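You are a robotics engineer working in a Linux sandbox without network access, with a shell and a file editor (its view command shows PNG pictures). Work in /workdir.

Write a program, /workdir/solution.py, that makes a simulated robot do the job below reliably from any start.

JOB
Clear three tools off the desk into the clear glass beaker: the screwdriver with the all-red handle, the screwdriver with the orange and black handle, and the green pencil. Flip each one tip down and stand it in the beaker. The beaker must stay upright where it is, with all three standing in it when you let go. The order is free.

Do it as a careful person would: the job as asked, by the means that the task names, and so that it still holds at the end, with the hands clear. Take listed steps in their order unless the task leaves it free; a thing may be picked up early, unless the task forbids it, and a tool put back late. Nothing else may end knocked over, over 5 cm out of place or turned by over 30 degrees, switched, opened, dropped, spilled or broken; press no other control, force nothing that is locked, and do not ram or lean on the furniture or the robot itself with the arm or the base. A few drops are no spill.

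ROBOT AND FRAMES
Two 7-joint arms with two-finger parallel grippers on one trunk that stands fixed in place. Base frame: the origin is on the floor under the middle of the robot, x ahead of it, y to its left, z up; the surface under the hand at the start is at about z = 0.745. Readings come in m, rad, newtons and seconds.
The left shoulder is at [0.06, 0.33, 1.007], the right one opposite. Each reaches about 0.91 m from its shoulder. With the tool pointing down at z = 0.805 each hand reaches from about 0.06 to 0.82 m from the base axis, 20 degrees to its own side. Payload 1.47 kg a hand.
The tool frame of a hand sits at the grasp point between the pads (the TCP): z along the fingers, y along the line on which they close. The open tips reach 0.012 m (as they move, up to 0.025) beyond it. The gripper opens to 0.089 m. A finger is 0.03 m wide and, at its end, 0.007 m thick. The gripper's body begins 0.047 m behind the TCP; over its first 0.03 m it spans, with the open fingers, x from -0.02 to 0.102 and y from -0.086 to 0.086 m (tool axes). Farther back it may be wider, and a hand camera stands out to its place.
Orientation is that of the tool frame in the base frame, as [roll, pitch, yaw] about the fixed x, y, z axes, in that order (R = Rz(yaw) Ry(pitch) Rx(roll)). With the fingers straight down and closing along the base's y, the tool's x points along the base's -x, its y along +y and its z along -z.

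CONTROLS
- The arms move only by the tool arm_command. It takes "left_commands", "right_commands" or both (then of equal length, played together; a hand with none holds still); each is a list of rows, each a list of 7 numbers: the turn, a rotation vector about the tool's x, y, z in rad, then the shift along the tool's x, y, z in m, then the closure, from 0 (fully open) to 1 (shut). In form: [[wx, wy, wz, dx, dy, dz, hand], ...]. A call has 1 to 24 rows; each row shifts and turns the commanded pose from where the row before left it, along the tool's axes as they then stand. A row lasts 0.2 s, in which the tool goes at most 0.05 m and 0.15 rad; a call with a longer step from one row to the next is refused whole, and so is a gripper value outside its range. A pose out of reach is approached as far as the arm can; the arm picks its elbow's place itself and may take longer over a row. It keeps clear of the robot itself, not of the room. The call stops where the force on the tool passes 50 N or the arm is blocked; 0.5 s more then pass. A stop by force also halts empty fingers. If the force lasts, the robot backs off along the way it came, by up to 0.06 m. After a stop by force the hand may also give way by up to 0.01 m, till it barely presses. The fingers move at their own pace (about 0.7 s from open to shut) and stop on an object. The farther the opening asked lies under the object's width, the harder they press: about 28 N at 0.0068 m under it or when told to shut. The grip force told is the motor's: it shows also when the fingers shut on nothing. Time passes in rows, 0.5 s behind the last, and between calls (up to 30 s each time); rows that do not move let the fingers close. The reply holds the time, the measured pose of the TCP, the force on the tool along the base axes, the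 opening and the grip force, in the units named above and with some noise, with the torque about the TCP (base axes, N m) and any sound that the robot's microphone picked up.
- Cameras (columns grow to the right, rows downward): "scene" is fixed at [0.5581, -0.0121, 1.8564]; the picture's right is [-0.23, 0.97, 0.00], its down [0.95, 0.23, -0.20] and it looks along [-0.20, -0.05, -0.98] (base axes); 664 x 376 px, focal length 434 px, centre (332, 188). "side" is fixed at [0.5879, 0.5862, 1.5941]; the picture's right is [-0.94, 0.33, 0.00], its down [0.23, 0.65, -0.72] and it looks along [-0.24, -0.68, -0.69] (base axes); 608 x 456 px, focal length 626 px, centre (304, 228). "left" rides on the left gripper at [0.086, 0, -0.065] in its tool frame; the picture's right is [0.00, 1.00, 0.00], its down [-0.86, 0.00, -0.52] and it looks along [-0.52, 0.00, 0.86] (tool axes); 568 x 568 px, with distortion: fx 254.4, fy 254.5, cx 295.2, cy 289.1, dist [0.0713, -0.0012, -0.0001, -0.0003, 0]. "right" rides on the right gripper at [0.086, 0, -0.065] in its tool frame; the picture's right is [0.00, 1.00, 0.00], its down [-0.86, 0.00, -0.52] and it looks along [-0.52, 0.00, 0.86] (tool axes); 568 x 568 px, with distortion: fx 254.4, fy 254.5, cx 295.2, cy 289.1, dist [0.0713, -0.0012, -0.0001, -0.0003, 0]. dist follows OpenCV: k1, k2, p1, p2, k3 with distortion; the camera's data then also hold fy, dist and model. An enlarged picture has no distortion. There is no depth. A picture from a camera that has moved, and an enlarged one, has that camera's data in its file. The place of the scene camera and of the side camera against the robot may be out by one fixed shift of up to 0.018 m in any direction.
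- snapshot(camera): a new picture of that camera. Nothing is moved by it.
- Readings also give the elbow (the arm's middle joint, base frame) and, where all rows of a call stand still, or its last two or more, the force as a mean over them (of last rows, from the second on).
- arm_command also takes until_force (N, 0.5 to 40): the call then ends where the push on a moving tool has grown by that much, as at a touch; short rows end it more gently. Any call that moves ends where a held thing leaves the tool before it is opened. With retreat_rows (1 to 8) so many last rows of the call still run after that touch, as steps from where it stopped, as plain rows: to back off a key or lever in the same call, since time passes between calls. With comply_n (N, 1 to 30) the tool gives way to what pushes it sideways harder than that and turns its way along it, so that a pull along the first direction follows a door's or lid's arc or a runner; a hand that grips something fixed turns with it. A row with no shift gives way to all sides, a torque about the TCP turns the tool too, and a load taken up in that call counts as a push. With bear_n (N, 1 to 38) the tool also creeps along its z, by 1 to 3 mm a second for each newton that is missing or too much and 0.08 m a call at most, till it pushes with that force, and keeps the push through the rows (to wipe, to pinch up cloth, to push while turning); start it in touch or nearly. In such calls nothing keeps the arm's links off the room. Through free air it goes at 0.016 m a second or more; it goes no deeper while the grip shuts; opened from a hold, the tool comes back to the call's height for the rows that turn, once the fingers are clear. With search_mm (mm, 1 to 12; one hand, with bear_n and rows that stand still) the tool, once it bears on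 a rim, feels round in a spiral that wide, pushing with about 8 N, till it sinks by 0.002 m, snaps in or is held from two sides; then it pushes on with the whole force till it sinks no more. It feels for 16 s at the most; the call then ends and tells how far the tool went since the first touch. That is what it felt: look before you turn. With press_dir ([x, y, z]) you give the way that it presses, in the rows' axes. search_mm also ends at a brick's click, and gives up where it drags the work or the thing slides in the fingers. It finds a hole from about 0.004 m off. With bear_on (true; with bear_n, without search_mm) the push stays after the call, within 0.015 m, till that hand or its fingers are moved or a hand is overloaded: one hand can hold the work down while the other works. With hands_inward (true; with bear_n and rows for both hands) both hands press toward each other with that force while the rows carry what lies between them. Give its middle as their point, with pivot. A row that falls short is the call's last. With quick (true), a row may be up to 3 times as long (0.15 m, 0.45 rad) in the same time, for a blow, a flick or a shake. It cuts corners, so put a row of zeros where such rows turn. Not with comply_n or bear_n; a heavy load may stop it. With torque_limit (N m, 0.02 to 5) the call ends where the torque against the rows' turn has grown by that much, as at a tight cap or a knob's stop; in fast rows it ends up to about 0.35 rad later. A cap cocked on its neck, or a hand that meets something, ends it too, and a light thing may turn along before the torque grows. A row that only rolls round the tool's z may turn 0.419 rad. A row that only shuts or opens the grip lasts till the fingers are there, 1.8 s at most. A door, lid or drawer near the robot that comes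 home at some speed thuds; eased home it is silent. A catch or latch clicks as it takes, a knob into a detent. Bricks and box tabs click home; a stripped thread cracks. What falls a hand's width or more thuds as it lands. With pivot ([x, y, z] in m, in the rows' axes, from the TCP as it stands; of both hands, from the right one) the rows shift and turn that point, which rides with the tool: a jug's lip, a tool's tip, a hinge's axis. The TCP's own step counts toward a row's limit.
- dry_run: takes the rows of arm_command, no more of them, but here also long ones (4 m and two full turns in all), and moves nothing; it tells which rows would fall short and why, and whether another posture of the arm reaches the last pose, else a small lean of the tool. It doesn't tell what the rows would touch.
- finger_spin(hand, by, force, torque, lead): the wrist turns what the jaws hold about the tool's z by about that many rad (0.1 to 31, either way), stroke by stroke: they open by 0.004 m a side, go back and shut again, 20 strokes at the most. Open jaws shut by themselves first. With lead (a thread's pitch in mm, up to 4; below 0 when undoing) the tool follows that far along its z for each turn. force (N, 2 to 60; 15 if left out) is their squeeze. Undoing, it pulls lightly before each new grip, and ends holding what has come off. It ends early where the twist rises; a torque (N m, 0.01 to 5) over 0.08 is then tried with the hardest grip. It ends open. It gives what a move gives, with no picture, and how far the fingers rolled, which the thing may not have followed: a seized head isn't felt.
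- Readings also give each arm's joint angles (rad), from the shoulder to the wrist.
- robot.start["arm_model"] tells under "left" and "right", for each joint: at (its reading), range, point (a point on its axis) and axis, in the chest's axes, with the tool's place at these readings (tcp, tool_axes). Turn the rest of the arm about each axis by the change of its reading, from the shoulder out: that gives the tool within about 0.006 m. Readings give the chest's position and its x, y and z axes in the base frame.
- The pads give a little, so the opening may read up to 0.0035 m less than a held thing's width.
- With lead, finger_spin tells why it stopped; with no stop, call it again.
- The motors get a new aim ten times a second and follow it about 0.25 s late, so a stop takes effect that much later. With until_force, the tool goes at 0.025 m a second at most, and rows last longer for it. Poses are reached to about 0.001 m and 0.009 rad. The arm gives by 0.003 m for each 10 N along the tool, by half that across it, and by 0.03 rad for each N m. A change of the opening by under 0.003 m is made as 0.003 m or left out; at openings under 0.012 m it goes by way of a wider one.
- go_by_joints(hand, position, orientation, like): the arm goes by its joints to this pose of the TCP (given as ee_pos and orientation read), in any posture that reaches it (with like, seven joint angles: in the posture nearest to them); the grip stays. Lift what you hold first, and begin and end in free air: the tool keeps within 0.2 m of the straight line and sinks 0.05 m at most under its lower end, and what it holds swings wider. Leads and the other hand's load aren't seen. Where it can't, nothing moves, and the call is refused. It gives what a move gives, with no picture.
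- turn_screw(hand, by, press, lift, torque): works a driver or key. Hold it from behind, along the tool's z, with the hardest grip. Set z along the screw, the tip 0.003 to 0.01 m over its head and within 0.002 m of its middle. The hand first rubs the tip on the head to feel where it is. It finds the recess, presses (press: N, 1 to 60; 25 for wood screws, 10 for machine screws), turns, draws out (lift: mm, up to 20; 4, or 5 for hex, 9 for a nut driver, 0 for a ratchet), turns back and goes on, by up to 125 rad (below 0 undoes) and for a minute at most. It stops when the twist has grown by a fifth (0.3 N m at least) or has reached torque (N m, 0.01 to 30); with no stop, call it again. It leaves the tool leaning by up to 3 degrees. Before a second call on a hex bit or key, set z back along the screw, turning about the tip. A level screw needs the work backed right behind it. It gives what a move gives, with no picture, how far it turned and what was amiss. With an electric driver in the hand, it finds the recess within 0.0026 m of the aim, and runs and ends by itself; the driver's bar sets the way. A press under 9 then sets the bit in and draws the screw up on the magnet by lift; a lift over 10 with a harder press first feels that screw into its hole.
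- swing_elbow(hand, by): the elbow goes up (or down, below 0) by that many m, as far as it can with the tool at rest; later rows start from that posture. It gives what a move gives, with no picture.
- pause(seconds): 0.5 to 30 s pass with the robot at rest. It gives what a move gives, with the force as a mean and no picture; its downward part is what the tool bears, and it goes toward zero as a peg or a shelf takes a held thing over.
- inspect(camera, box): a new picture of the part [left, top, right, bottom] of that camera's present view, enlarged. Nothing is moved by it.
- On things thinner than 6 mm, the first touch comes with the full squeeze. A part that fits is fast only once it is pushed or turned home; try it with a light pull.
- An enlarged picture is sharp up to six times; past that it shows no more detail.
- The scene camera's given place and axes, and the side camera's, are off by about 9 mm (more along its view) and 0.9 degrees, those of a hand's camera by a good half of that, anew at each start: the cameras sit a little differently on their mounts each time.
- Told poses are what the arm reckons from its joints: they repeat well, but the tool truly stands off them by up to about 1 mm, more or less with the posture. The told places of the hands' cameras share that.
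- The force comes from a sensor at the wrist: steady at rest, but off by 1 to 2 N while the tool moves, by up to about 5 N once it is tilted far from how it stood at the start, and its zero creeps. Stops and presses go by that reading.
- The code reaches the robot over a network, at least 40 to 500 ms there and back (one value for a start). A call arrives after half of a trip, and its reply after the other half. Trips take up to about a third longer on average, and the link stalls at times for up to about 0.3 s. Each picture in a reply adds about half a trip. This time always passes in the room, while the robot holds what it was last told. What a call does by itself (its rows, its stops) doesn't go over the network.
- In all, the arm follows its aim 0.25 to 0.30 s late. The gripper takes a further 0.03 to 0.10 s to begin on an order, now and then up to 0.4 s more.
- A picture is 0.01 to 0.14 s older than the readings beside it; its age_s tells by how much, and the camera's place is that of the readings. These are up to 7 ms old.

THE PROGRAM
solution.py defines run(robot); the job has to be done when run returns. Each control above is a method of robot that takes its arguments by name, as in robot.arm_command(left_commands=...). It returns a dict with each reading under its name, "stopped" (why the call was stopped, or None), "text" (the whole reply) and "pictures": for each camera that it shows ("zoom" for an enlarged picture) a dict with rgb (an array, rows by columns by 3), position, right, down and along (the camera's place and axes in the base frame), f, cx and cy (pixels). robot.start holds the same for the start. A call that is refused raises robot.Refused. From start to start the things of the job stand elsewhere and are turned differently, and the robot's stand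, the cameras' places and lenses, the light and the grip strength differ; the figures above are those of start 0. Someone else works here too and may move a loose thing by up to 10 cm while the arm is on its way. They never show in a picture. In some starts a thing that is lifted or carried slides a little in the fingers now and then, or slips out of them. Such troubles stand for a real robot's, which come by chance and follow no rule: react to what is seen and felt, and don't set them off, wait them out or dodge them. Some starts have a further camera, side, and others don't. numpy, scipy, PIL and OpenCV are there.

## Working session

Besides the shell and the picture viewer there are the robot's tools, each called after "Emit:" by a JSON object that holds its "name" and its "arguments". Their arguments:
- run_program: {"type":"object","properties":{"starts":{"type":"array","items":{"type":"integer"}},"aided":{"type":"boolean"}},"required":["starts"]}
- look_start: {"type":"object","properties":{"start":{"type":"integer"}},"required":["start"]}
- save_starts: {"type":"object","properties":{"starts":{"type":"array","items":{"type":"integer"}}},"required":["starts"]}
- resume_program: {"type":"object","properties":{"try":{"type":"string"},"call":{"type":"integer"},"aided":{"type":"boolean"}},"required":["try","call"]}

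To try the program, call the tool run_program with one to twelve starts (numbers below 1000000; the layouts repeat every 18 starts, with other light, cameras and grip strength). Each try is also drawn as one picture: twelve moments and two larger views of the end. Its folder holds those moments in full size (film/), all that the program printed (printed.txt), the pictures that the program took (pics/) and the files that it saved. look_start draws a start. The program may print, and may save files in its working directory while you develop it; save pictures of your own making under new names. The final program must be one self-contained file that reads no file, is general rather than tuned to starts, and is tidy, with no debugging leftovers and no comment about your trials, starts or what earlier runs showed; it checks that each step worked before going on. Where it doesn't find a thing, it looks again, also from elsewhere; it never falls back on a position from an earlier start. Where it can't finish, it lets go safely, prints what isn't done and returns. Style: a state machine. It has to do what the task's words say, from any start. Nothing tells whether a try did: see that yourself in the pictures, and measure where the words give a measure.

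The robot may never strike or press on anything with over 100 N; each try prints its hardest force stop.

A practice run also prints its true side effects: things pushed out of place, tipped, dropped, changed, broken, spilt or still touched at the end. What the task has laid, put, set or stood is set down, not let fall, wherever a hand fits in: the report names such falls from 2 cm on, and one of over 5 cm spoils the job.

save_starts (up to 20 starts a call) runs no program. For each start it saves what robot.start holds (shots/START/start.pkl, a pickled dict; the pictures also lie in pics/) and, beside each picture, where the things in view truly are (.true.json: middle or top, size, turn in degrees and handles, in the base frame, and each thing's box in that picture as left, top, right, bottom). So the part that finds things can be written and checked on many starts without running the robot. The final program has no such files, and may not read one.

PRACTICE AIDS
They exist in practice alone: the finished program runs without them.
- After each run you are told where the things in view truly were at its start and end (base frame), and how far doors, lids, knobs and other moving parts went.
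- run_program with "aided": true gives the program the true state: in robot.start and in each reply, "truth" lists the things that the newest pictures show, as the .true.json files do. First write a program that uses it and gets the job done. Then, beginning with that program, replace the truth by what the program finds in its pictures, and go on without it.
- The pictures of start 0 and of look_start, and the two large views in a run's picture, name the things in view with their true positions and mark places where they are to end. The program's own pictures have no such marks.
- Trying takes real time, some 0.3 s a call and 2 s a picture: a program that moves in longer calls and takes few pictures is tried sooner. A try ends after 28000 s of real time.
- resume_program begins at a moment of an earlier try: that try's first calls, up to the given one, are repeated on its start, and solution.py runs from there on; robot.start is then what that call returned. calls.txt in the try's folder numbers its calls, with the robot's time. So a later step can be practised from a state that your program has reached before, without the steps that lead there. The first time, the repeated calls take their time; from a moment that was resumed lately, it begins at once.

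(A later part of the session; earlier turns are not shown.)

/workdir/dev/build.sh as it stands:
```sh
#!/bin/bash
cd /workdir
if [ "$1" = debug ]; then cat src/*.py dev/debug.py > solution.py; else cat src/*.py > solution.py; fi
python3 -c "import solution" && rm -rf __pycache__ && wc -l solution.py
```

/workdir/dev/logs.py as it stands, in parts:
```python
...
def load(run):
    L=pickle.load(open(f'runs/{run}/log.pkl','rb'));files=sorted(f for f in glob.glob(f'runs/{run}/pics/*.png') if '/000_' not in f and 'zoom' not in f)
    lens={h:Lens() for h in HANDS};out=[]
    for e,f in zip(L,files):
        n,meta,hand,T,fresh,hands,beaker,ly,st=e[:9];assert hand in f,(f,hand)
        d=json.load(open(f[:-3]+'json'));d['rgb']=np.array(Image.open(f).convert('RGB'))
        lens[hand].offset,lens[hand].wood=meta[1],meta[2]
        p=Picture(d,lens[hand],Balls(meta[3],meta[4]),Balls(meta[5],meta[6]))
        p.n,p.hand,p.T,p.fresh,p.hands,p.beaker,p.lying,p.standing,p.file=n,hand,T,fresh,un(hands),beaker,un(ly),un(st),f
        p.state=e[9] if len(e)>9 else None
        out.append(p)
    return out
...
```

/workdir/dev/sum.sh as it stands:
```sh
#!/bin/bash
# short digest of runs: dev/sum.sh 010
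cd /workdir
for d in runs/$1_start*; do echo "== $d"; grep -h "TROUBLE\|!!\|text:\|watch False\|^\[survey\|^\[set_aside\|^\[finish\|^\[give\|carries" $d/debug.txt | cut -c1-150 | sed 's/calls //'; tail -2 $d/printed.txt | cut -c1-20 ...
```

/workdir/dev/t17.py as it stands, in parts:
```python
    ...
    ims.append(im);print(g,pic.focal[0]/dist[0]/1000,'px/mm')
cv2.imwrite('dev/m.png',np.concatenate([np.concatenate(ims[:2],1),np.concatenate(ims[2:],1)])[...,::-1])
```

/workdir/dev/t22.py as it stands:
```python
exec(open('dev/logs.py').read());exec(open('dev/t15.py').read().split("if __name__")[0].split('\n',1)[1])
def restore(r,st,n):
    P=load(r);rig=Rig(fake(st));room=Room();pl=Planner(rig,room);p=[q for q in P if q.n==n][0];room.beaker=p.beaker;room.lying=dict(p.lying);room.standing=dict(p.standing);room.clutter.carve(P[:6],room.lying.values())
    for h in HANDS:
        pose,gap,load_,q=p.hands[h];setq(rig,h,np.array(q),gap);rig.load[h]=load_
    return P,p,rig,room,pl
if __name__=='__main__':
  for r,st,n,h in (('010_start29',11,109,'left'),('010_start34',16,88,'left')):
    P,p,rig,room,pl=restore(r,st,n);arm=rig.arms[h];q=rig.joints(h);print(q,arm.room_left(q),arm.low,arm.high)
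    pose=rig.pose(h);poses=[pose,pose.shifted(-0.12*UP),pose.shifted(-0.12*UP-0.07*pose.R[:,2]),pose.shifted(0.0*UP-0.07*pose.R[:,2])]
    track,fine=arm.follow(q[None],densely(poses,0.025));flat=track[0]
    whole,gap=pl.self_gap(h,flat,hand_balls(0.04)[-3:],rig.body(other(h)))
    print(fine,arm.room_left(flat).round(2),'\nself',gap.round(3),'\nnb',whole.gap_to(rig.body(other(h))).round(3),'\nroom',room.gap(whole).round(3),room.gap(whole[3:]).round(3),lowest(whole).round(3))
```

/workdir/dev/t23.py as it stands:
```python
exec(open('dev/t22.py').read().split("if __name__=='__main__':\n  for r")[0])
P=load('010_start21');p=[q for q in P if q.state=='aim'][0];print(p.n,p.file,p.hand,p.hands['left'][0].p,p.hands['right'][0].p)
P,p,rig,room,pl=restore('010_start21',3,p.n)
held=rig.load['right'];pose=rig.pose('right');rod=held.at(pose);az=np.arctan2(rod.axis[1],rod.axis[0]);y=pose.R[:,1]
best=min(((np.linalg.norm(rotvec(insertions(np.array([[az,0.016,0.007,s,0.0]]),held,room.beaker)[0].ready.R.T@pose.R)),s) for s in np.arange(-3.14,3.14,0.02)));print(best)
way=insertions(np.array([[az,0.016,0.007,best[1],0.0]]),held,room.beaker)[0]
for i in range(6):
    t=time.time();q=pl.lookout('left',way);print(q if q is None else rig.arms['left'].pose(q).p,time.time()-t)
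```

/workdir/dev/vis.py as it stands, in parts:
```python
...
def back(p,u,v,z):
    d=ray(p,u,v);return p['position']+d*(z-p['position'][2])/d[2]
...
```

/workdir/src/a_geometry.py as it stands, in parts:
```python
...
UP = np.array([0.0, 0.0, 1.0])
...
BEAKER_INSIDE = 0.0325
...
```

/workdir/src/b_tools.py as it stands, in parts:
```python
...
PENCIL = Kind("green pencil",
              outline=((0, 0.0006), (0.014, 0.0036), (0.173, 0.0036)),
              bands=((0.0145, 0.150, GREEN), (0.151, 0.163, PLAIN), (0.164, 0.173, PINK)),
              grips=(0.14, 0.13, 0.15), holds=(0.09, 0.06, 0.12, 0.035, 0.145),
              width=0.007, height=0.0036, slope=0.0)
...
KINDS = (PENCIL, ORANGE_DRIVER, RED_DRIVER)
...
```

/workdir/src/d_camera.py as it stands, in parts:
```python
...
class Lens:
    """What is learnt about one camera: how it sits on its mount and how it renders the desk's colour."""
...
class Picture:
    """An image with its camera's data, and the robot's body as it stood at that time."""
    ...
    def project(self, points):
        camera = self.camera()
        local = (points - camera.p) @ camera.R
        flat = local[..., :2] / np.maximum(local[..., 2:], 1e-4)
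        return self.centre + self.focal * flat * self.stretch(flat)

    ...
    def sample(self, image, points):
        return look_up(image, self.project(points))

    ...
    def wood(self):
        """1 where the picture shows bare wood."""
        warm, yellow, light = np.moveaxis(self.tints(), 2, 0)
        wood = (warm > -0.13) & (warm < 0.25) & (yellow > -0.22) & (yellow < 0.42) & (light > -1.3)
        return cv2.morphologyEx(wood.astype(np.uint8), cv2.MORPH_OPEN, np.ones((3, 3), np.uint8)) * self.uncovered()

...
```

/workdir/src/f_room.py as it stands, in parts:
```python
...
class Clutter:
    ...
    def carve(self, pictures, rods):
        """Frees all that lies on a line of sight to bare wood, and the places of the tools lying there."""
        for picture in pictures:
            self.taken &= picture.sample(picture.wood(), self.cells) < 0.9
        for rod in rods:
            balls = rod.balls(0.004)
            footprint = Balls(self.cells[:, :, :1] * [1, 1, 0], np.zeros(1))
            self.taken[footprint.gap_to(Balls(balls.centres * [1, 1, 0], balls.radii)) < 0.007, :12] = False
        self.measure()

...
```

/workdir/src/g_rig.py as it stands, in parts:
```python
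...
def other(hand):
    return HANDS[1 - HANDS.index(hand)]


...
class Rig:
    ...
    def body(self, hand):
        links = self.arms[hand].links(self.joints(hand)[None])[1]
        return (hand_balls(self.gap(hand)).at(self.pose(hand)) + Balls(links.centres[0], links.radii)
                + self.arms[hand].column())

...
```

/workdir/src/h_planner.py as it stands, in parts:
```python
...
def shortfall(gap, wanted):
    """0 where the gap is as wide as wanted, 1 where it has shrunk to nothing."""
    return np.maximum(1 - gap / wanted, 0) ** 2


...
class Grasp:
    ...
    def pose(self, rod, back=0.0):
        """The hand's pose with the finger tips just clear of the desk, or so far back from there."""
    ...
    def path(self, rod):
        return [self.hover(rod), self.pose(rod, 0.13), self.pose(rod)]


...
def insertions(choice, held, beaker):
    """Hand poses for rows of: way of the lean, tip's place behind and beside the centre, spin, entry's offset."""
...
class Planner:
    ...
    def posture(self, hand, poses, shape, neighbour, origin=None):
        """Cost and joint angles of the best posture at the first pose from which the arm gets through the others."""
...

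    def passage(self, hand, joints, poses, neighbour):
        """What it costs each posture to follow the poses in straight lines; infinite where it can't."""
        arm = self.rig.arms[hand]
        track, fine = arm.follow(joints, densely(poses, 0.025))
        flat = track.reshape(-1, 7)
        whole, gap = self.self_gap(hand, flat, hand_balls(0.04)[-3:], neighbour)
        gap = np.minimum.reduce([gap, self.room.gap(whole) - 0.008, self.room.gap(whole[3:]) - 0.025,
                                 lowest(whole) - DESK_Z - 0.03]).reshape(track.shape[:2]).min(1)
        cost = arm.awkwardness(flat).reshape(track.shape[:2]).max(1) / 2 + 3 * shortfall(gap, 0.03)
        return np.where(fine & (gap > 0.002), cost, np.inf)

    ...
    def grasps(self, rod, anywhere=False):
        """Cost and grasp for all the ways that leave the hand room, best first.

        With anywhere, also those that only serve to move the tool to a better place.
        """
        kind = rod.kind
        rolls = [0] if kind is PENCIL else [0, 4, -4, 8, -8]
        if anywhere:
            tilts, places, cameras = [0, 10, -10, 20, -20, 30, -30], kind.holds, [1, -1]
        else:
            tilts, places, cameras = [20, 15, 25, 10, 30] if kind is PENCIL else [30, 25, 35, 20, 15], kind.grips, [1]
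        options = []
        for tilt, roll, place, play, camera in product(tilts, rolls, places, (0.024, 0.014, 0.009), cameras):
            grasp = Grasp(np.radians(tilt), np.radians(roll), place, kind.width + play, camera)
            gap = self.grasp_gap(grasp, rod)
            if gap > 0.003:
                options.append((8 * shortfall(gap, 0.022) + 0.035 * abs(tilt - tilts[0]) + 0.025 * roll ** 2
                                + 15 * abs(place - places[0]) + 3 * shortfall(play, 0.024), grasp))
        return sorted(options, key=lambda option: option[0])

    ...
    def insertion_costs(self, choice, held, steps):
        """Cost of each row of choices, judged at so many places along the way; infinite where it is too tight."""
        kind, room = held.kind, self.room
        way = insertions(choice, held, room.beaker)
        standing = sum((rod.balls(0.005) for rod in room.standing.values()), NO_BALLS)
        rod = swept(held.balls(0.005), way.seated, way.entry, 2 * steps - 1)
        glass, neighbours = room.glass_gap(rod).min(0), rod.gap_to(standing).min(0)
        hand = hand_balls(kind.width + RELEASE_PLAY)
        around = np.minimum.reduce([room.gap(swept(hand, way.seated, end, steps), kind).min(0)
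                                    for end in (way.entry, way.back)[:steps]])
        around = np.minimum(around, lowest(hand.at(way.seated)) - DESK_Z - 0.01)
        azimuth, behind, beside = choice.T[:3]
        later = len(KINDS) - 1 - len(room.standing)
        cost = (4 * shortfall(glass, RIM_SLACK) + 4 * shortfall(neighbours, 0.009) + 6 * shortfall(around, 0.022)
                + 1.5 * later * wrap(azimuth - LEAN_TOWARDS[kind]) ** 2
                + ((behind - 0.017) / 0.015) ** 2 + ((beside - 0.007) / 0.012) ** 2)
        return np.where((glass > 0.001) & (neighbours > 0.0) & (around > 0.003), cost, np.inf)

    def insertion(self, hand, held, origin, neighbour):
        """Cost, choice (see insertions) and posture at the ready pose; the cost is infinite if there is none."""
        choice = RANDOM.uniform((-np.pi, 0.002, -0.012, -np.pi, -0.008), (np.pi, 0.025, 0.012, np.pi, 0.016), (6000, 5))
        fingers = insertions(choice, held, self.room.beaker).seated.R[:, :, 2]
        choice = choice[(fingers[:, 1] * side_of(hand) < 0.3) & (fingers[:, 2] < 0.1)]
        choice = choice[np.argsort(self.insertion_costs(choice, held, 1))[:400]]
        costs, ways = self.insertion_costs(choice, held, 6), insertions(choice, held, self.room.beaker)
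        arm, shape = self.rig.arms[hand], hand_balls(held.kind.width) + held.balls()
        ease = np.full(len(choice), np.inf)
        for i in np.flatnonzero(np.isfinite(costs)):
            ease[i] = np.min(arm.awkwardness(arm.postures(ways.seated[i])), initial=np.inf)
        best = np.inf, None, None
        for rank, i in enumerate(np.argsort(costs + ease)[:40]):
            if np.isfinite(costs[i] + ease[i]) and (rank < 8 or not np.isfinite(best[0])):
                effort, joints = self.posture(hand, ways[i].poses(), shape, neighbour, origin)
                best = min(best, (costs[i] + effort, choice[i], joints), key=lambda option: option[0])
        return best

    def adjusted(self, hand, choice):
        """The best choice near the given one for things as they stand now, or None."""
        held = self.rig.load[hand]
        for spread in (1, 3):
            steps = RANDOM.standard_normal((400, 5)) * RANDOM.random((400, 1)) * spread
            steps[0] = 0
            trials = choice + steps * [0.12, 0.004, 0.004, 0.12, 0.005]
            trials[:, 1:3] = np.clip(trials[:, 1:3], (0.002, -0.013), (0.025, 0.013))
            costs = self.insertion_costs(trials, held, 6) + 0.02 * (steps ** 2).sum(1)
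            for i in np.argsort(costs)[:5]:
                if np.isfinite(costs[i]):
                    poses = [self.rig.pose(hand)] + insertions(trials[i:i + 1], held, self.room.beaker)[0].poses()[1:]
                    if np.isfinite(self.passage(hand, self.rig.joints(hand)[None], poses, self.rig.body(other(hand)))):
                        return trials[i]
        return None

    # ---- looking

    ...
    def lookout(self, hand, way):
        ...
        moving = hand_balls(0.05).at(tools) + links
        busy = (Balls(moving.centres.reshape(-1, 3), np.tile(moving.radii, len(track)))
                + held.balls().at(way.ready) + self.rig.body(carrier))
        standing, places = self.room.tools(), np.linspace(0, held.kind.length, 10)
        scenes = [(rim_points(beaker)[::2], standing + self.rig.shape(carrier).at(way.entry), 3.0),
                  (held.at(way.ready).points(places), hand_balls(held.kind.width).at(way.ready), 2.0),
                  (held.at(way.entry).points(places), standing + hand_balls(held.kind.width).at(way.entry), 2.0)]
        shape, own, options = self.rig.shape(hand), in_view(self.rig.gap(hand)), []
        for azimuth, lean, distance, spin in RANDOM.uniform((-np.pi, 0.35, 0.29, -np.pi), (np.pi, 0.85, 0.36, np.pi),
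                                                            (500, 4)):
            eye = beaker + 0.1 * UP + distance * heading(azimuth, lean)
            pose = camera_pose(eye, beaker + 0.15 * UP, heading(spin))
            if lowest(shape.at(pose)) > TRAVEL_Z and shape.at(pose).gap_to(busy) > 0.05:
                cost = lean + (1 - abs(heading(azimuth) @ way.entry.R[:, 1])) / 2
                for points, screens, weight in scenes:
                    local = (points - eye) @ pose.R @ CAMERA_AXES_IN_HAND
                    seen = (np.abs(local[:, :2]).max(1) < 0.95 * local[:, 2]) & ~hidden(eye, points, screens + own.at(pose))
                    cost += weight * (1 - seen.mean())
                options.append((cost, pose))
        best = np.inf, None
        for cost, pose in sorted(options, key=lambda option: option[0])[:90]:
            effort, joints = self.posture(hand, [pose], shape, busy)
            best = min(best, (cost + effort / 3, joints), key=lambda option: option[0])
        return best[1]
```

```bash
cd /workdir && python3 - <<'E'
def sub(f,a,b):
    s=open(f).read();assert s.count(a)==1,(f,a,s.count(a));open(f,'w').write(s.replace(a,b))
H='src/h_planner.py'
sub(H,'''                + ((behind - 0.017) / 0.015) ** 2 + ((beside - 0.007) / 0.012) ** 2)
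        return np.where((glass > 0.001) & (neighbours > 0.0) & (around > 0.003), cost, np.inf)''','''                + ((behind - 0.015) / 0.015) ** 2 + ((beside - 0.007) / 0.012) ** 2 + 12 * shortfall(wall, 0.013))
        return np.where((glass > 0.001) & (wall > 0.006) & (neighbours > 0.0) & (around > 0.003), cost, np.inf)''')
sub(H,'''        later = len(KINDS) - 1 - len(room.standing)
''','''        wall, later = BEAKER_INSIDE - np.hypot(behind, beside), len(KINDS) - 1 - len(room.standing)
''')
sub(H,'(-np.pi, 0.002, -0.012, -np.pi, -0.008), (np.pi, 0.025, 0.012, np.pi, 0.016), (6000, 5))','(-np.pi, 0.0, -0.016, -np.pi, -0.008), (np.pi, 0.023, 0.016, np.pi, 0.016), (8000, 5))')
sub(H,'(0.002, -0.013), (0.025, 0.013))','(0.0, -0.017), (0.025, 0.017))')
sub(H,'''    def passage(self, hand, joints, poses, neighbour):''','''    def passage(self, hand, joints, poses, neighbour, margin=0.003):''')
sub(H,'(gap > 0.002), cost, np.inf)','(gap > margin), cost, np.inf)')
s=open(H).read();i=s.index('            for i in np.argsort(costs)[:5]:');j=s.index('        return None\n\n    # ---- looking')
s=s[:i]+'''            ways = insertions(trials, held, self.room.beaker)
            for i in np.argsort(costs)[:12]:
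                poses = [self.rig.pose(hand), ways.seated[i], ways.back[i]]
                if np.isfinite(costs[i] + self.passage(hand, joints[None], poses, neighbour, margin=-0.008)):
                    return trials[i]
'''+s[j:]
s=s.replace('''        held = self.rig.load[hand]
        for spread in (1, 3):''','''        held, joints, neighbour = self.rig.load[hand], self.rig.joints(hand), self.rig.body(other(hand))
        for spread in (1, 3, 0.3):''')
s=s.replace('''RANDOM.uniform((-np.pi, 0.35, 0.29, -np.pi), (np.pi, 0.85, 0.36, np.pi),
                                                            (500, 4)):''','''RANDOM.uniform((-np.pi, 0.35, 0.28, -np.pi), (np.pi, 1.0, 0.42, np.pi),
                                                            (2500, 4)):''')
s=s.replace('cost = lean + (1 - abs(','cost = abs(lean - 0.55) + 6 * distance + (1 - abs(')
s=s.replace('''        for cost, pose in sorted(options, key=lambda option: option[0])[:90]:
            effort, joints = self.posture(hand, [pose], shape, busy)
            best = min(best, (cost + effort / 3, joints), key=lambda option: option[0])
''','''        for cost, pose in sorted(options, key=lambda option: option[0]):
            if cost < best[0] - 0.2:
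                effort, joints = self.posture(hand, [pose], shape, busy)
                best = min(best, (cost + effort / 3, joints), key=lambda option: option[0])
''')
s=s.replace('''        rolls = [0] if kind is PENCIL else [0, 4, -4, 8, -8]
''','''        rolls = [0] if kind is PENCIL else [0, 4, -4, 8, -8] + [12, -12] * anywhere
''')
open(H,'w').write(s)
sub('src/f_room.py','''            self.taken &= picture.sample(picture.wood(), self.cells) < 0.9
''','''            wood = picture.wood()
            for taken, cells in zip(self.taken, self.cells):
                taken &= picture.sample(wood, cells) < 0.9
''')
E
python3 dev/t23.py; dev/build.sh debug
```

```text
30 runs/010_start21/pics/039_left.png left [0.27   0.5197 1.0998] [ 0.5544 -0.1456  1.1366]
(np.float64(0.02500595229470092), np.float64(1.2200000000000037))
[ 0.5413 -0.0178  1.0114] 0.3808176517486572
[0.569  0.0199 1.1003] 0.3593735694885254
[0.5461 0.0183 1.048 ] 0.3793351650238037
[ 0.6192 -0.0214  1.074 ] 0.3774101734161377
[ 0.5643 -0.0142  1.0238] 0.36202263832092285
[0.5595 0.0528 1.0381] 0.370577335357666
1844 solution.py
```

Emit:
{"name": "run_program", "arguments": {"starts": [37,38,41,43,46,50], "aided": true}}

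```text
start 37: the program ran to its end; ended at 356 s after 168 calls; force stops 0; side effects: none; picture: runs/011_start37/film.png
truly, at the start (base frame, m): insulated screwdriver middle [0.728, -0.185, 0.755], turned 103.0 degrees; glass beaker middle [0.475, 0.024, 0.8], turned -179.0 degrees; cross screwdriver middle [0.404, 0.361, 0.76], turned -73.0 degrees; pencil middle [0.388, -0.129, 0.749], turned -19.0 degrees; amplifier standby switch middle [0.588, -0.534, 0.892], turned to 18.0 degrees (shut -18.0, open 18.0); amplifier power switch middle [0.589, -0.507, 0.886], turned to -18.0 degrees (shut -18.0, open 18.0); valve shield middle [0.63, -0.658, 0.836], turned -91.0 degrees; valve shield middle [0.631, -0.613, 0.836], turned -91.0 degrees; valve shield middle [0.628, -0.744, 0.836], turned -91.0 degrees; fuse cap middle [0.594, -0.45, 0.896], turned -91.0 degrees; valve shield middle [0.632, -0.567, 0.836], turned -91.0 degrees; valve shield middle [0.627, -0.791, 0.836], turned -91.0 degrees; amplifier chassis middle [0.686, -0.581, 0.858], turned -91.0 degrees; valve shield middle [0.626, -0.836, 0.836], turned -91.0 degrees; speaker plug middle [0.528, 0.13, 0.752], turned -177.0 degrees; dummy load middle [0.608, 0.21, 0.781], turned -90.0 degrees
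truly, at the end (base frame, m): insulated screwdriver middle [0.474, 0.008, 0.843], turned -121.0 degrees; glass beaker middle [0.475, 0.024, 0.8], turned -179.0 degrees; cross screwdriver middle [0.467, 0.041, 0.846], turned -67.0 degrees; pencil middle [0.49, 0.027, 0.83], turned 175.0 degrees; amplifier standby switch middle [0.588, -0.534, 0.892], turned to 18.0 degrees (shut -18.0, open 18.0); amplifier power switch middle [0.589, -0.507, 0.886], turned to -18.0 degrees (shut -18.0, open 18.0); fuse cap middle [0.594, -0.45, 0.896], turned -91.0 degrees; spare preamp valve middle [0.585, 0.545, 0.798], turned -90.0 degrees; spare rectifier valve middle [0.58, 0.66, 0.815], turned -90.0 degrees
truly, parts that move: amplifier standby switch turns from -18 (shut) to 18 (open) degrees: 18 at the start, 18 to 18 on the way, 18 at the end; amplifier power switch turns from -18 (shut) to 18 (open) degrees: -18 at the start, -18 to -18 on the way, -18 at the end; bench outlet switch turns from -12 (shut) to 12 (open) degrees: -12 at the start, -12 to -12 on the way, -12 at the end; rectifier retainer turns from 0 (shut) to 14 (open) degrees: -0 at the start, -0 to -0 on the way, -0 at the end; left power valve retainer turns from 0 (shut) to 14 (open) degrees: -0 at the start, -0 to -0 on the way, -0 at the end; reverb knob turns from -140 (shut) to 140 (open) degrees: -50 at the start, -50 to -50 on the way, -50 at the end; test button slides from 0 (shut) to 2 (open) mm: -0 at the start, -0 to -0 on the way, -0 at the end; valve type knob turns from -50 (shut) to 100 (open) degrees: -0 at the start, -0 to -0 on the way, -0 at the end
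take: the green pencil has been moved
All three tools stand tip down in the beaker.

start 38: the program ran to its end; ended at 361 s after 191 calls; force stops 0; side effects: none; picture: runs/011_start38/film.png
truly, at the start (base frame, m): insulated screwdriver middle [0.678, -0.235, 0.755], turned 103.0 degrees; glass beaker middle [0.257, -0.124, 0.8], turned 103.0 degrees; cross screwdriver middle [0.273, 0.268, 0.76], turned 162.0 degrees; pencil middle [0.408, -0.129, 0.749], turned -71.0 degrees; speaker plug middle [0.478, 0.08, 0.752], turned -177.0 degrees; dummy load middle [0.558, 0.16, 0.781], turned -90.0 degrees; speaker lead middle [0.524, -0.065, 0.748]; fuse cap middle [0.544, -0.5, 0.896], turned -91.0 degrees; amplifier plug middle [0.655, 0.272, 0.793], turned -90.0 degrees; rectifier valve middle [0.587, -0.397, 0.833], turned -91.0 degrees
truly, at the end (base frame, m): insulated screwdriver middle [0.251, -0.141, 0.843], turned 32.0 degrees; glass beaker middle [0.257, -0.124, 0.8], turned 102.0 degrees; cross screwdriver middle [0.252, -0.11, 0.848], turned -56.0 degrees; pencil middle [0.273, -0.123, 0.83], turned 166.0 degrees; fuse cap middle [0.544, -0.5, 0.896], turned -91.0 degrees; amplifier standby switch middle [0.538, -0.584, 0.892], turned to 18.0 degrees (shut -18.0, open 18.0); amplifier power switch middle [0.539, -0.557, 0.886], turned to -18.0 degrees (shut -18.0, open 18.0); right power valve retainer middle [0.57, -0.524, 0.857], turned to -0.0 degrees (shut 0.0, open 14.0); left power valve retainer middle [0.572, -0.454, 0.857], turned to -0.0 degrees (shut 0.0, open 14.0); rectifier retainer middle [0.573, -0.388, 0.857], turned to -0.0 degrees (shut 0.0, open 14.0); power valve middle [0.584, -0.533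, 0.831], turned -91.0 degrees; power valve middle [0.586, -0.463, 0.831], turned -91.0 degrees; valve shield middle [0.582, -0.617, 0.836], turned -91.0 degrees; rectifier valve middle [0.587, -0.397, 0.833], turned -91.0 degrees; valve shield middle [0.581, -0.663, 0.836], turned -91.0 degrees; amplifier chassis middle [0.636, -0.631, 0.858], turned -91.0 degrees
truly, parts that move: amplifier standby switch turns from -18 (shut) to 18 (open) degrees: 18 at the start, 18 to 18 on the way, 18 at the end; amplifier power switch turns from -18 (shut) to 18 (open) degrees: -18 at the start, -18 to -18 on the way, -18 at the end; bench outlet switch turns from -12 (shut) to 12 (open) degrees: -12 at the start, -12 to -12 on the way, -12 at the end; test button slides from 0 (shut) to 2 (open) mm: -0 at the start, -0 to -0 on the way, -0 at the end; reverb knob turns from -140 (shut) to 140 (open) degrees: -50 at the start, -50 to -50 on the way, -50 at the end; rectifier retainer turns from 0 (shut) to 14 (open) degrees: -0 at the start, -0 to -0 on the way, -0 at the end; bass knob turns from -140 (shut) to 140 (open) degrees: -50 at the start, -50 to -50 on the way, -50 at the end; left power valve retainer turns from 0 (shut) to 14 (open) degrees: -0 at the start, -0 to -0 on the way, -0 at the end
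lift: the right hand did not get through (stopped in row 6 (right hand): the held thing left the tool; the commanded pose is now the measured one)
The orange and black screwdriver has slipped out of the fingers.
All three tools stand tip down in the beaker.

start 41: the program ran to its end; ended at 336 s after 173 calls; force stops 0; side effects: none; picture: runs/011_start41/film.png
truly, at the start (base frame, m): insulated screwdriver middle [0.678, -0.135, 0.755], turned 103.0 degrees; glass beaker middle [0.368, -0.21, 0.8], turned 23.0 degrees; cross screwdriver middle [0.282, 0.281, 0.76], turned 34.0 degrees; pencil middle [0.399, 0.034, 0.749], turned 45.0 degrees; fuse cap middle [0.544, -0.4, 0.896], turned -91.0 degrees; rectifier valve middle [0.587, -0.297, 0.833], turned -91.0 degrees; amplifier power switch middle [0.539, -0.457, 0.886], turned to -18.0 degrees (shut -18.0, open 18.0); power valve middle [0.586, -0.363, 0.831], turned -91.0 degrees; amplifier standby switch middle [0.538, -0.484, 0.892], turned to 18.0 degrees (shut -18.0, open 18.0); pine block middle [0.651, -0.265, 0.815], turned -94.0 degrees; power valve middle [0.584, -0.433, 0.831], turned -91.0 degrees; speaker plug middle [0.478, 0.18, 0.752], turned -177.0 degrees; dummy load middle [0.558, 0.26, 0.781], turned -90.0 degrees; reverb knob middle [0.734, -0.364, 0.89], turned to -50.0 degrees (shut -140.0, open 140.0); speaker lead middle [0.524, 0.035, 0.748]; amplifier chassis middle [0.636, -0.531, 0.858], turned -91.0 degrees
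truly, at the end (base frame, m): insulated screwdriver middle [0.36, -0.227, 0.844], turned -91.0 degrees; glass beaker middle [0.368, -0.21, 0.8], turned 23.0 degrees; cross screwdriver middle [0.379, -0.204, 0.849], turned -142.0 degrees; pencil middle [0.384, -0.212, 0.831], turned -160.0 degrees; amplifier standby switch middle [0.538, -0.484, 0.892], turned to 18.0 degrees (shut -18.0, open 18.0); amplifier power switch middle [0.539, -0.457, 0.886], turned to -18.0 degrees (shut -18.0, open 18.0); fuse cap middle [0.544, -0.4, 0.896], turned -91.0 degrees; spare preamp valve middle [0.535, 0.595, 0.798], turned -90.0 degrees; valve shield middle [0.582, -0.517, 0.836], turned -91.0 degrees; valve shield middle [0.581, -0.563, 0.836], turned -91.0 degrees; valve shield middle [0.58, -0.608, 0.836], turned -91.0 degrees; power valve middle [0.584, -0.433, 0.831], turned -91.0 degrees; amplifier chassis middle [0.636, -0.531, 0.858], turned -91.0 degrees; valve rack middle [0.515, 0.65, 0.756], turned -90.0 degrees; valve shield middle [0.578, -0.694, 0.836], turned -91.0 degrees; power valve middle [0.586, -0.363, 0.831], turned -91.0 degrees
truly, parts that move: amplifier power switch turns from -18 (shut) to 18 (open) degrees: -18 at the start, -18 to -18 on the way, -18 at the end; amplifier standby switch turns from -18 (shut) to 18 (open) degrees: 18 at the start, 18 to 18 on the way, 18 at the end; reverb knob turns from -140 (shut) to 140 (open) degrees: -50 at the start, -50 to -50 on the way, -50 at the end; bench outlet switch turns from -12 (shut) to 12 (open) degrees: -12 at the start, -12 to -12 on the way, -12 at the end; rectifier retainer turns from 0 (shut) to 14 (open) degrees: -0 at the start, -0 to -0 on the way, -0 at the end; left power valve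 retainer turns from 0 (shut) to 14 (open) degrees: -0 at the start, -0 to -0 on the way, -0 at the end; right power valve retainer turns from 0 (shut) to 14 (open) degrees: -0 at the start, -0 to -0 on the way, -0 at the end; bass knob turns from -140 (shut) to 140 (open) degrees: -50 at the start, -50 to -50 on the way, -50 at the end
All three tools stand tip down in the beaker.

start 43: the program ran to its end; ended at 357 s after 172 calls; force stops 0; side effects: none; picture: runs/011_start43/film.png
truly, at the start (base frame, m): insulated screwdriver middle [0.678, -0.235, 0.755], turned 103.0 degrees; glass beaker middle [0.432, -0.289, 0.8], turned 160.0 degrees; cross screwdriver middle [0.347, 0.175, 0.76], turned -97.0 degrees; pencil middle [0.337, -0.233, 0.749], turned -78.0 degrees; fuse cap middle [0.544, -0.5, 0.896], turned -91.0 degrees; rectifier valve middle [0.587, -0.397, 0.833], turned -91.0 degrees; amplifier power switch middle [0.539, -0.557, 0.886], turned to -18.0 degrees (shut -18.0, open 18.0); amplifier standby switch middle [0.538, -0.584, 0.892], turned to 18.0 degrees (shut -18.0, open 18.0); right power valve retainer middle [0.57, -0.524, 0.857], turned to -0.0 degrees (shut 0.0, open 14.0); power valve middle [0.586, -0.463, 0.831], turned -91.0 degrees; dummy load middle [0.558, 0.16, 0.781], turned -90.0 degrees; note pad middle [0.738, -0.028, 0.857], turned -121.0 degrees; power valve middle [0.584, -0.533, 0.831], turned -91.0 degrees; speaker plug middle [0.478, 0.08, 0.752], turned -177.0 degrees; pine block middle [0.651, -0.365, 0.815], turned -94.0 degrees; amplifier plug middle [0.655, 0.272, 0.793], turned -90.0 degrees
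truly, at the end (base frame, m): insulated screwdriver middle [0.414, -0.295, 0.847], turned -61.0 degrees; glass beaker middle [0.432, -0.289, 0.8], turned 160.0 degrees; cross screwdriver middle [0.425, -0.272, 0.847], turned -58.0 degrees; pencil middle [0.447, -0.282, 0.831], turned -180.0 degrees; fuse cap middle [0.544, -0.5, 0.896], turned -91.0 degrees; amplifier standby switch middle [0.538, -0.584, 0.892], turned to 18.0 degrees (shut -18.0, open 18.0); amplifier power switch middle [0.539, -0.557, 0.886], turned to -18.0 degrees (shut -18.0, open 18.0); right power valve retainer middle [0.57, -0.524, 0.857], turned to -0.0 degrees (shut 0.0, open 14.0); spare rectifier valve middle [0.53, 0.61, 0.815], turned -90.0 degrees; spare preamp valve middle [0.535, 0.495, 0.798], turned -90.0 degrees; spare power valve middle [0.53, 0.67, 0.817], turned -90.0 degrees; power valve middle [0.584, -0.533, 0.831], turned -91.0 degrees; power valve middle [0.586, -0.463, 0.831], turned -91.0 degrees; valve shield middle [0.582, -0.617, 0.836], turned -91.0 degrees; valve rack middle [0.515, 0.55, 0.756], turned -90.0 degrees; rectifier valve middle [0.587, -0.397, 0.833], turned -91.0 degrees
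truly, parts that move: amplifier power switch turns from -18 (shut) to 18 (open) degrees: -18 at the start, -18 to -18 on the way, -18 at the end; amplifier standby switch turns from -18 (shut) to 18 (open) degrees: 18 at the start, 18 to 18 on the way, 18 at the end; right power valve retainer turns from 0 (shut) to 14 (open) degrees: -0 at the start, -0 to -0 on the way, -0 at the end; bench outlet switch turns from -12 (shut) to 12 (open) degrees: -12 at the start, -12 to -12 on the way, -12 at the end; test button slides from 0 (shut) to 2 (open) mm: -0 at the start, -0 to -0 on the way, -0 at the end; rectifier retainer turns from 0 (shut) to 14 (open) degrees: -0 at the start, -0 to -0 on the way, -0 at the end; left power valve retainer turns from 0 (shut) to 14 (open) degrees: -0 at the start, -0 to -0 on the way, -0 at the end; reverb knob turns from -140 (shut) to 140 (open) degrees: -50 at the start, -50 to -50 on the way, -50 at the end
All three tools stand tip down in the beaker.

start 46: the program ran to its end; ended at 291 s after 169 calls; force stops 0; side effects: none; picture: runs/011_start46/film.png
truly, at the start (base frame, m): insulated screwdriver middle [0.678, -0.185, 0.755], turned 103.0 degrees; glass beaker middle [0.313, -0.215, 0.8], turned 85.0 degrees; cross screwdriver middle [0.348, 0.275, 0.76], turned -178.0 degrees; pencil middle [0.258, -0.043, 0.749], turned -13.0 degrees; fuse cap middle [0.544, -0.45, 0.896], turned -91.0 degrees; speaker plug middle [0.478, 0.13, 0.752], turned -177.0 degrees; rectifier valve middle [0.587, -0.347, 0.833], turned -91.0 degrees; dummy load middle [0.558, 0.21, 0.781], turned -90.0 degrees; speaker lead middle [0.524, -0.015, 0.748]
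truly, at the end (base frame, m): insulated screwdriver middle [0.31, -0.231, 0.843], turned 58.0 degrees; glass beaker middle [0.313, -0.215, 0.8], turned 86.0 degrees; cross screwdriver middle [0.306, -0.199, 0.847], turned -86.0 degrees; pencil middle [0.328, -0.211, 0.83], turned -177.0 degrees; amplifier standby switch middle [0.538, -0.534, 0.892], turned to 18.0 degrees (shut -18.0, open 18.0); amplifier power switch middle [0.539, -0.507, 0.886], turned to -18.0 degrees (shut -18.0, open 18.0); fuse cap middle [0.544, -0.45, 0.896], turned -91.0 degrees; right power valve retainer middle [0.57, -0.474, 0.857], turned to -0.0 degrees (shut 0.0, open 14.0); spare preamp valve middle [0.535, 0.545, 0.798], turned -90.0 degrees; spare rectifier valve middle [0.53, 0.66, 0.815], turned -90.0 degrees; valve shield middle [0.582, -0.567, 0.836], turned -91.0 degrees; power valve middle [0.584, -0.483, 0.831], turned -91.0 degrees; valve shield middle [0.581, -0.613, 0.836], turned -91.0 degrees; power valve middle [0.586, -0.413, 0.831], turned -91.0 degrees; valve rack middle [0.515, 0.6, 0.756], turned -90.0 degrees; spare power valve middle [0.53, 0.72, 0.817], turned -90.0 degrees
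truly, parts that move: amplifier standby switch turns from -18 (shut) to 18 (open) degrees: 18 at the start, 18 to 18 on the way, 18 at the end; amplifier power switch turns from -18 (shut) to 18 (open) degrees: -18 at the start, -18 to -18 on the way, -18 at the end; bench outlet switch turns from -12 (shut) to 12 (open) degrees: -12 at the start, -12 to -12 on the way, -12 at the end; test button slides from 0 (shut) to 2 (open) mm: -0 at the start, -0 to -0 on the way, -0 at the end; rectifier retainer turns from 0 (shut) to 14 (open) degrees: -0 at the start, -0 to -0 on the way, -0 at the end; valve type knob turns from -50 (shut) to 100 (open) degrees: -0 at the start, -0 to -0 on the way, -0 at the end; left power valve retainer turns from 0 (shut) to 14 (open) degrees: -0 at the start, -0 to -0 on the way, -0 at the end; reverb knob turns from -140 (shut) to 140 (open) degrees: -50 at the start, -50 to -50 on the way, -50 at the end
All three tools stand tip down in the beaker.

start 50: the program ran to its end; ended at 320 s after 192 calls; force stops 0; side effects: none; picture: runs/011_start50/film.png
truly, at the start (base frame, m): insulated screwdriver middle [0.678, -0.185, 0.755], turned 103.0 degrees; glass beaker middle [0.341, -0.009, 0.8], turned 85.0 degrees; cross screwdriver middle [0.245, 0.26, 0.76], turned -61.0 degrees; pencil middle [0.229, -0.234, 0.749], turned -81.0 degrees; rectifier valve middle [0.587, -0.347, 0.833], turned -91.0 degrees; fuse cap middle [0.544, -0.45, 0.896], turned -91.0 degrees; speaker plug middle [0.478, 0.13, 0.752], turned -177.0 degrees; pine block middle [0.651, -0.315, 0.815], turned -94.0 degrees; power valve middle [0.586, -0.413, 0.831], turned -91.0 degrees; dummy load middle [0.558, 0.21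, 0.781], turned -90.0 degrees; speaker lead middle [0.524, -0.015, 0.748]; amplifier power switch middle [0.539, -0.507, 0.886], turned to -18.0 degrees (shut -18.0, open 18.0); amplifier cord middle [0.611, -0.028, 0.768]; amplifier standby switch middle [0.538, -0.534, 0.892], turned to 18.0 degrees (shut -18.0, open 18.0); power valve middle [0.584, -0.483, 0.831], turned -91.0 degrees; reverb knob middle [0.734, -0.414, 0.89], turned to -50.0 degrees (shut -140.0, open 140.0)
truly, at the end (base frame, m): insulated screwdriver middle [0.337, -0.024, 0.843], turned -106.0 degrees; glass beaker middle [0.341, -0.009, 0.8], turned 85.0 degrees; cross screwdriver middle [0.347, 0.009, 0.846], turned -94.0 degrees; pencil middle [0.356, -0.004, 0.83], turned 174.0 degrees; amplifier standby switch middle [0.538, -0.534, 0.892], turned to 18.0 degrees (shut -18.0, open 18.0); amplifier power switch middle [0.539, -0.507, 0.886], turned to -18.0 degrees (shut -18.0, open 18.0); fuse cap middle [0.544, -0.45, 0.896], turned -91.0 degrees; right power valve retainer middle [0.57, -0.474, 0.857], turned to -0.0 degrees (shut 0.0, open 14.0); spare preamp valve middle [0.535, 0.545, 0.798], turned -90.0 degrees; spare rectifier valve middle [0.53, 0.66, 0.815], turned -90.0 degrees; valve shield middle [0.582, -0.567, 0.836], turned -91.0 degrees; power valve middle [0.584, -0.483, 0.831], turned -91.0 degrees; valve shield middle [0.581, -0.613, 0.836], turned -91.0 degrees; power valve middle [0.586, -0.413, 0.831], turned -91.0 degrees; valve rack middle [0.515, 0.6, 0.756], turned -90.0 degrees; valve shield middle [0.58, -0.658, 0.836], turned -91.0 degrees
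truly, parts that move: amplifier power switch turns from -18 (shut) to 18 (open) degrees: -18 at the start, -18 to -18 on the way, -18 at the end; amplifier standby switch turns from -18 (shut) to 18 (open) degrees: 18 at the start, 18 to 18 on the way, 18 at the end; reverb knob turns from -140 (shut) to 140 (open) degrees: -50 at the start, -50 to -50 on the way, -50 at the end; bench outlet switch turns from -12 (shut) to 12 (open) degrees: -12 at the start, -12 to -12 on the way, -12 at the end; bass knob turns from -140 (shut) to 140 (open) degrees: -50 at the start, -50 to -50 on the way, -50 at the end; rectifier retainer turns from 0 (shut) to 14 (open) degrees: -0 at the start, -0 to -0 on the way, -0 at the end; left power valve retainer turns from 0 (shut) to 14 (open) degrees: -0 at the start, -0 to -0 on the way, -0 at the end; test button slides from 0 (shut) to 2 (open) mm: -0 at the start, -0 to -0 on the way, -0 at the end
All three tools stand tip down in the beaker.
```

```bash
cd /workdir && dev/sum.sh 011 | grep -v "set_aside\|All three"; grep -h "choice" runs/011_start*/debug.txt | cut -c1-130; grep -h "^    gap\|stopped: stopped in row [0-9]* (.* hand): the force" runs/011_start43/debug.txt | cut -c1-160; python3 - <<'E'
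import glob,cv2,numpy as np
print(sorted(glob.glob('runs/011_start43/film/*')))
E
```

```text
== runs/011_start37
[survey] 1-16 t=32 cpu=9.8 mem=429
    gre right [20.  0.] 0.14 0.031 1 gap 0.0451 carries 0
   TROUBLE take Trouble('the green pencil has been moved')
[survey] 26-40 t=97 cpu=6.0 mem=429
    gre right [20.  0.] 0.14 0.031 1 gap 0.0451 carries 0
    ora left [30.  0.] 0.16 0.057 1 gap 0.0468 carries 0
    red right [15. -8.] 0.14 0.032 1 gap 0.0099 carries 0
[finish] 167-168 t=356 cpu=0.0 mem=501
take: the green pencil has been moved
== runs/011_start38
[survey] 1-16 t=26 cpu=10.3 mem=441
    gre right [20.  0.] 0.14 0.031 1 gap 0.0418 carries 0
    ora right [30.  0.] 0.16 0.057 1 gap 0.0426 carries 0
   TROUBLE lift Trouble('the right hand did not get through (stopped in row 6 (right hand): the held thing left the tool; the commanded pose is now th
[survey] 69-84 t=162 cpu=7.0 mem=456
    ora right [25.  0.] 0.16 0.057 1 gap 0.0480 carries 0
    red right [-10.   0.] 0.115 0.037 -1 gap 0.0161 carries 3
    red right [30.  0.] 0.15 0.047 1 gap 0.0453 carries 0
[finish] 190-191 t=361 cpu=0.0 mem=507
The orange and black screwdriver has slipped out of the fingers.
== runs/011_start41
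[survey] 1-16 t=30 cpu=9.9 mem=437
    gre left [20.  0.] 0.14 0.031 1 gap 0.0451 carries 0
    ora right [20.  4.] 0.16 0.057 1 gap 0.0488 carries 0
    red right [ 0. -4.] 0.125 0.037 -1 gap 0.0150 carries 3
    red right [30.  0.] 0.15 0.047 1 gap 0.0453 carries 0
[finish] 171-173 t=336 cpu=0.0 mem=498
== runs/011_start43
[survey] 1-16 t=33 cpu=10.3 mem=443
    gre left [20.  0.] 0.14 0.031 1 gap 0.0451 carries 0
   !! refused go_by_joints it found no way there; nothing moved
    ora left [30.  0.] 0.16 0.057 1 gap 0.0468 carries 0
    red right [-10.   0.] 0.115 0.037 -1 gap 0.0150 carries 3
    red right [30.  0.] 0.15 0.047 1 gap 0.0453 carries 0
[finish] 169-171 t=357 cpu=0.0 mem=501
== runs/011_start46
[survey] 1-16 t=24 cpu=10.6 mem=439
    gre right [20.  0.] 0.14 0.031 1 gap 0.0451 carries 0
    ora left [15.  4.] 0.152 0.057 1 gap 0.0227 carries 0
    red right [ 0. -4.] 0.115 0.037 -1 gap 0.0164 carries 3
    red right [25.  0.] 0.15 0.047 1 gap 0.0464 carries 0
[finish] 167-169 t=291 cpu=0.0 mem=509
== runs/011_start50
[survey] 1-16 t=24 cpu=10.0 mem=445
    gre left [20.  0.] 0.14 0.031 1 gap 0.0451 carries 0
    ora left [-30.   0.] 0.155 0.057 1 gap 0.0399 carries 3
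    ora left [30.  0.] 0.16 0.057 1 gap 0.0468 carries 0
    red right [10. -4.] 0.115 0.037 1 gap 0.0141 carries 3
    red left [30.  0.] 0.15 0.047 1 gap 0.0453 carries 0
   !! refused go_by_joints it found no way there; nothing moved
[finish] 190-191 t=320 cpu=0.0 mem=504
    choice [-0.0556  0.0125  0.0074  1.4351  0.0062] tip [-0.0109  0.0062 -0.0032] cost [0.1019]
    choice [ 2.1006  0.0155  0.0121 -0.1221  0.0081] tip [-0.0014 -0.0193  0.002 ] cost [0.2353]
    choice [-2.2681  0.0123  0.0155  2.6762  0.0053] tip [ 0.0203 -0.0007  0.0009] cost [1.4232]
    choice [-0.0119  0.0141  0.0072  1.2527  0.0013] tip [-0.0141  0.0075 -0.0048] cost [0.0147]
    choice [ 1.9858  0.0149  0.007  -2.1876  0.0153] tip [-0.0004 -0.017  -0.0003] cost [0.0003]
    choice [-2.2384  0.0129  0.0157 -1.9303  0.0038] tip [0.0219 0.0014 0.001 ] cost [1.2035]
    choice [-0.019   0.0129  0.0072  0.1497  0.0151] tip [-0.0124  0.0066 -0.0037] cost [0.0459]
    choice [ 1.1166  0.      0.0117 -3.2501  0.0165] tip [-0.0097  0.0053  0.0016] cost [2.6615]
    choice [-2.9966  0.0118  0.017   2.8684 -0.0074] tip [ 0.014  -0.0154  0.0014] cost [2.595]
    choice [0.3731 0.0109 0.0109 0.2039 0.0064] tip [-0.0141  0.0058  0.0003] cost [0.7709]
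    choice [ 2.1224  0.0165  0.0105 -0.337  -0.0023] tip [-0.0003 -0.0204  0.0013] cost [0.144]
    choice [ 2.7791  0.0078  0.0158  2.7823 -0.0017] tip [ 0.0022 -0.0173  0.0012] cost [0.9443]
    choice [-0.0337  0.0099  0.0065 -3.0302 -0.0011] tip [-0.0099  0.0078  0.0004] cost [0.5143]
    choice [ 1.9923  0.0167  0.01   -0.2646 -0.0045] tip [-0.0015 -0.0198  0.0016] cost [0.085]
    choice [-2.2872  0.0125  0.0159 -2.5615  0.0015] tip [ 0.0205 -0.0004 -0.0001] cost [1.2365]
    choice [-0.0075  0.0142  0.0073  1.614  -0.0054] tip [-0.0138  0.0071 -0.0014] cost [0.0213]
    choice [ 2.1256  0.0151  0.0128 -0.9791  0.0125] tip [-0.003  -0.0194  0.0023] cost [0.3095]
    choice [-2.1379  0.0118  0.0167  1.4899  0.0007] tip [0.0205 0.0009 0.0008] cost [1.4434]
    gap 0.0076 held [0.1314 0.     0.0734] [-0.942  -0.     -0.3355]
   call 47 stopped: stopped in row 12 (left hand): the force on the tool changed by as much as was asked; the  [-0.2, -0.5, 0.7] 0.0076
    gap 0.0336 held [ 0.1381 -0.      0.1057] [-0.8393  0.     -0.5437]
   call 84 stopped: stopped in row 11 (left hand): the force on the tool changed by as much as was asked; the  [-0.3, -0.4, 0.1] 0.0316
    gap 0.0228 held [-0.1128  0.     -0.0015] [ 0.9852 -0.      0.1714]
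   call 121 stopped: stopped in row 6 (right hand): the force on the tool changed by as much as was asked; the  [-0.1, 0.1, -0.5] 0.0223
    gap 0.0232 held [ 0.1304 -0.      0.0982] [-0.8681 -0.     -0.4964]
   call 157 stopped: stopped in row 10 (right hand): the force on the tool changed by as much as was asked; the [0.2, -0.1, 0.0] 0.0228
['runs/011_start43/film/00_0s.png', 'runs/011_start43/film/01_22s.png', 'runs/011_start43/film/02_56s.png', 'runs/011_start43/film/03_76s.png', 'runs/011_start43/film/04_98s.png', 'runs/011_start43/film/05_120s.png', 'runs/011_start43/film/06_152s.png', 'runs/011_start43/film/07_184s.png', 'runs/011_start43/film/08_218s.png', 'runs/011_start43/film/09_266s.png', 'runs/011_start43/film/10_316s.png', 'runs/011_start43/film/11_357s.png']
```

```bash
cd /workdir && cat > dev/ends.py <<'E'
exec(open('dev/logs.py').read())
# crops of the last hand pictures round the beaker: python3 dev/ends.py 011
ims=[]
for d in sorted(glob.glob(f'runs/{sys.argv[1]}_start*')):
    col=[]
    for f in sorted(f for f in glob.glob(d+'/pics/*.png') if '/000_' not in f)[-2:]:
        j=json.load(open(f[:-3]+'json'));j['rgb']=np.array(Image.open(f).convert('RGB'));p=Picture(j,Lens())
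        L=pickle.load(open(d+'/log.pkl','rb'))[-1] if os.path.exists(d+'/log.pkl') else None
        c=p.project(L[6]+0.1*UP) if L else p.centre
        x,y=np.clip(c-110,0,568-220).astype(int);im=cv2.resize(p.rgb[y:y+220,x:x+220,::-1],(300,300),interpolation=cv2.INTER_CUBIC)
        cv2.putText(im,d.split('_')[-1],(4,14),0,0.5,(0,255,255),1);col.append(im)
    ims.append(np.vstack(col))
while len(ims)%6:ims.append(ims[0]*0)
cv2.imwrite('dev/m.png',np.vstack([np.hstack(ims[i:i+6]) for i in range(0,len(ims),6)]))
E
python3 dev/ends.py 011
```

```text
(no output)
```

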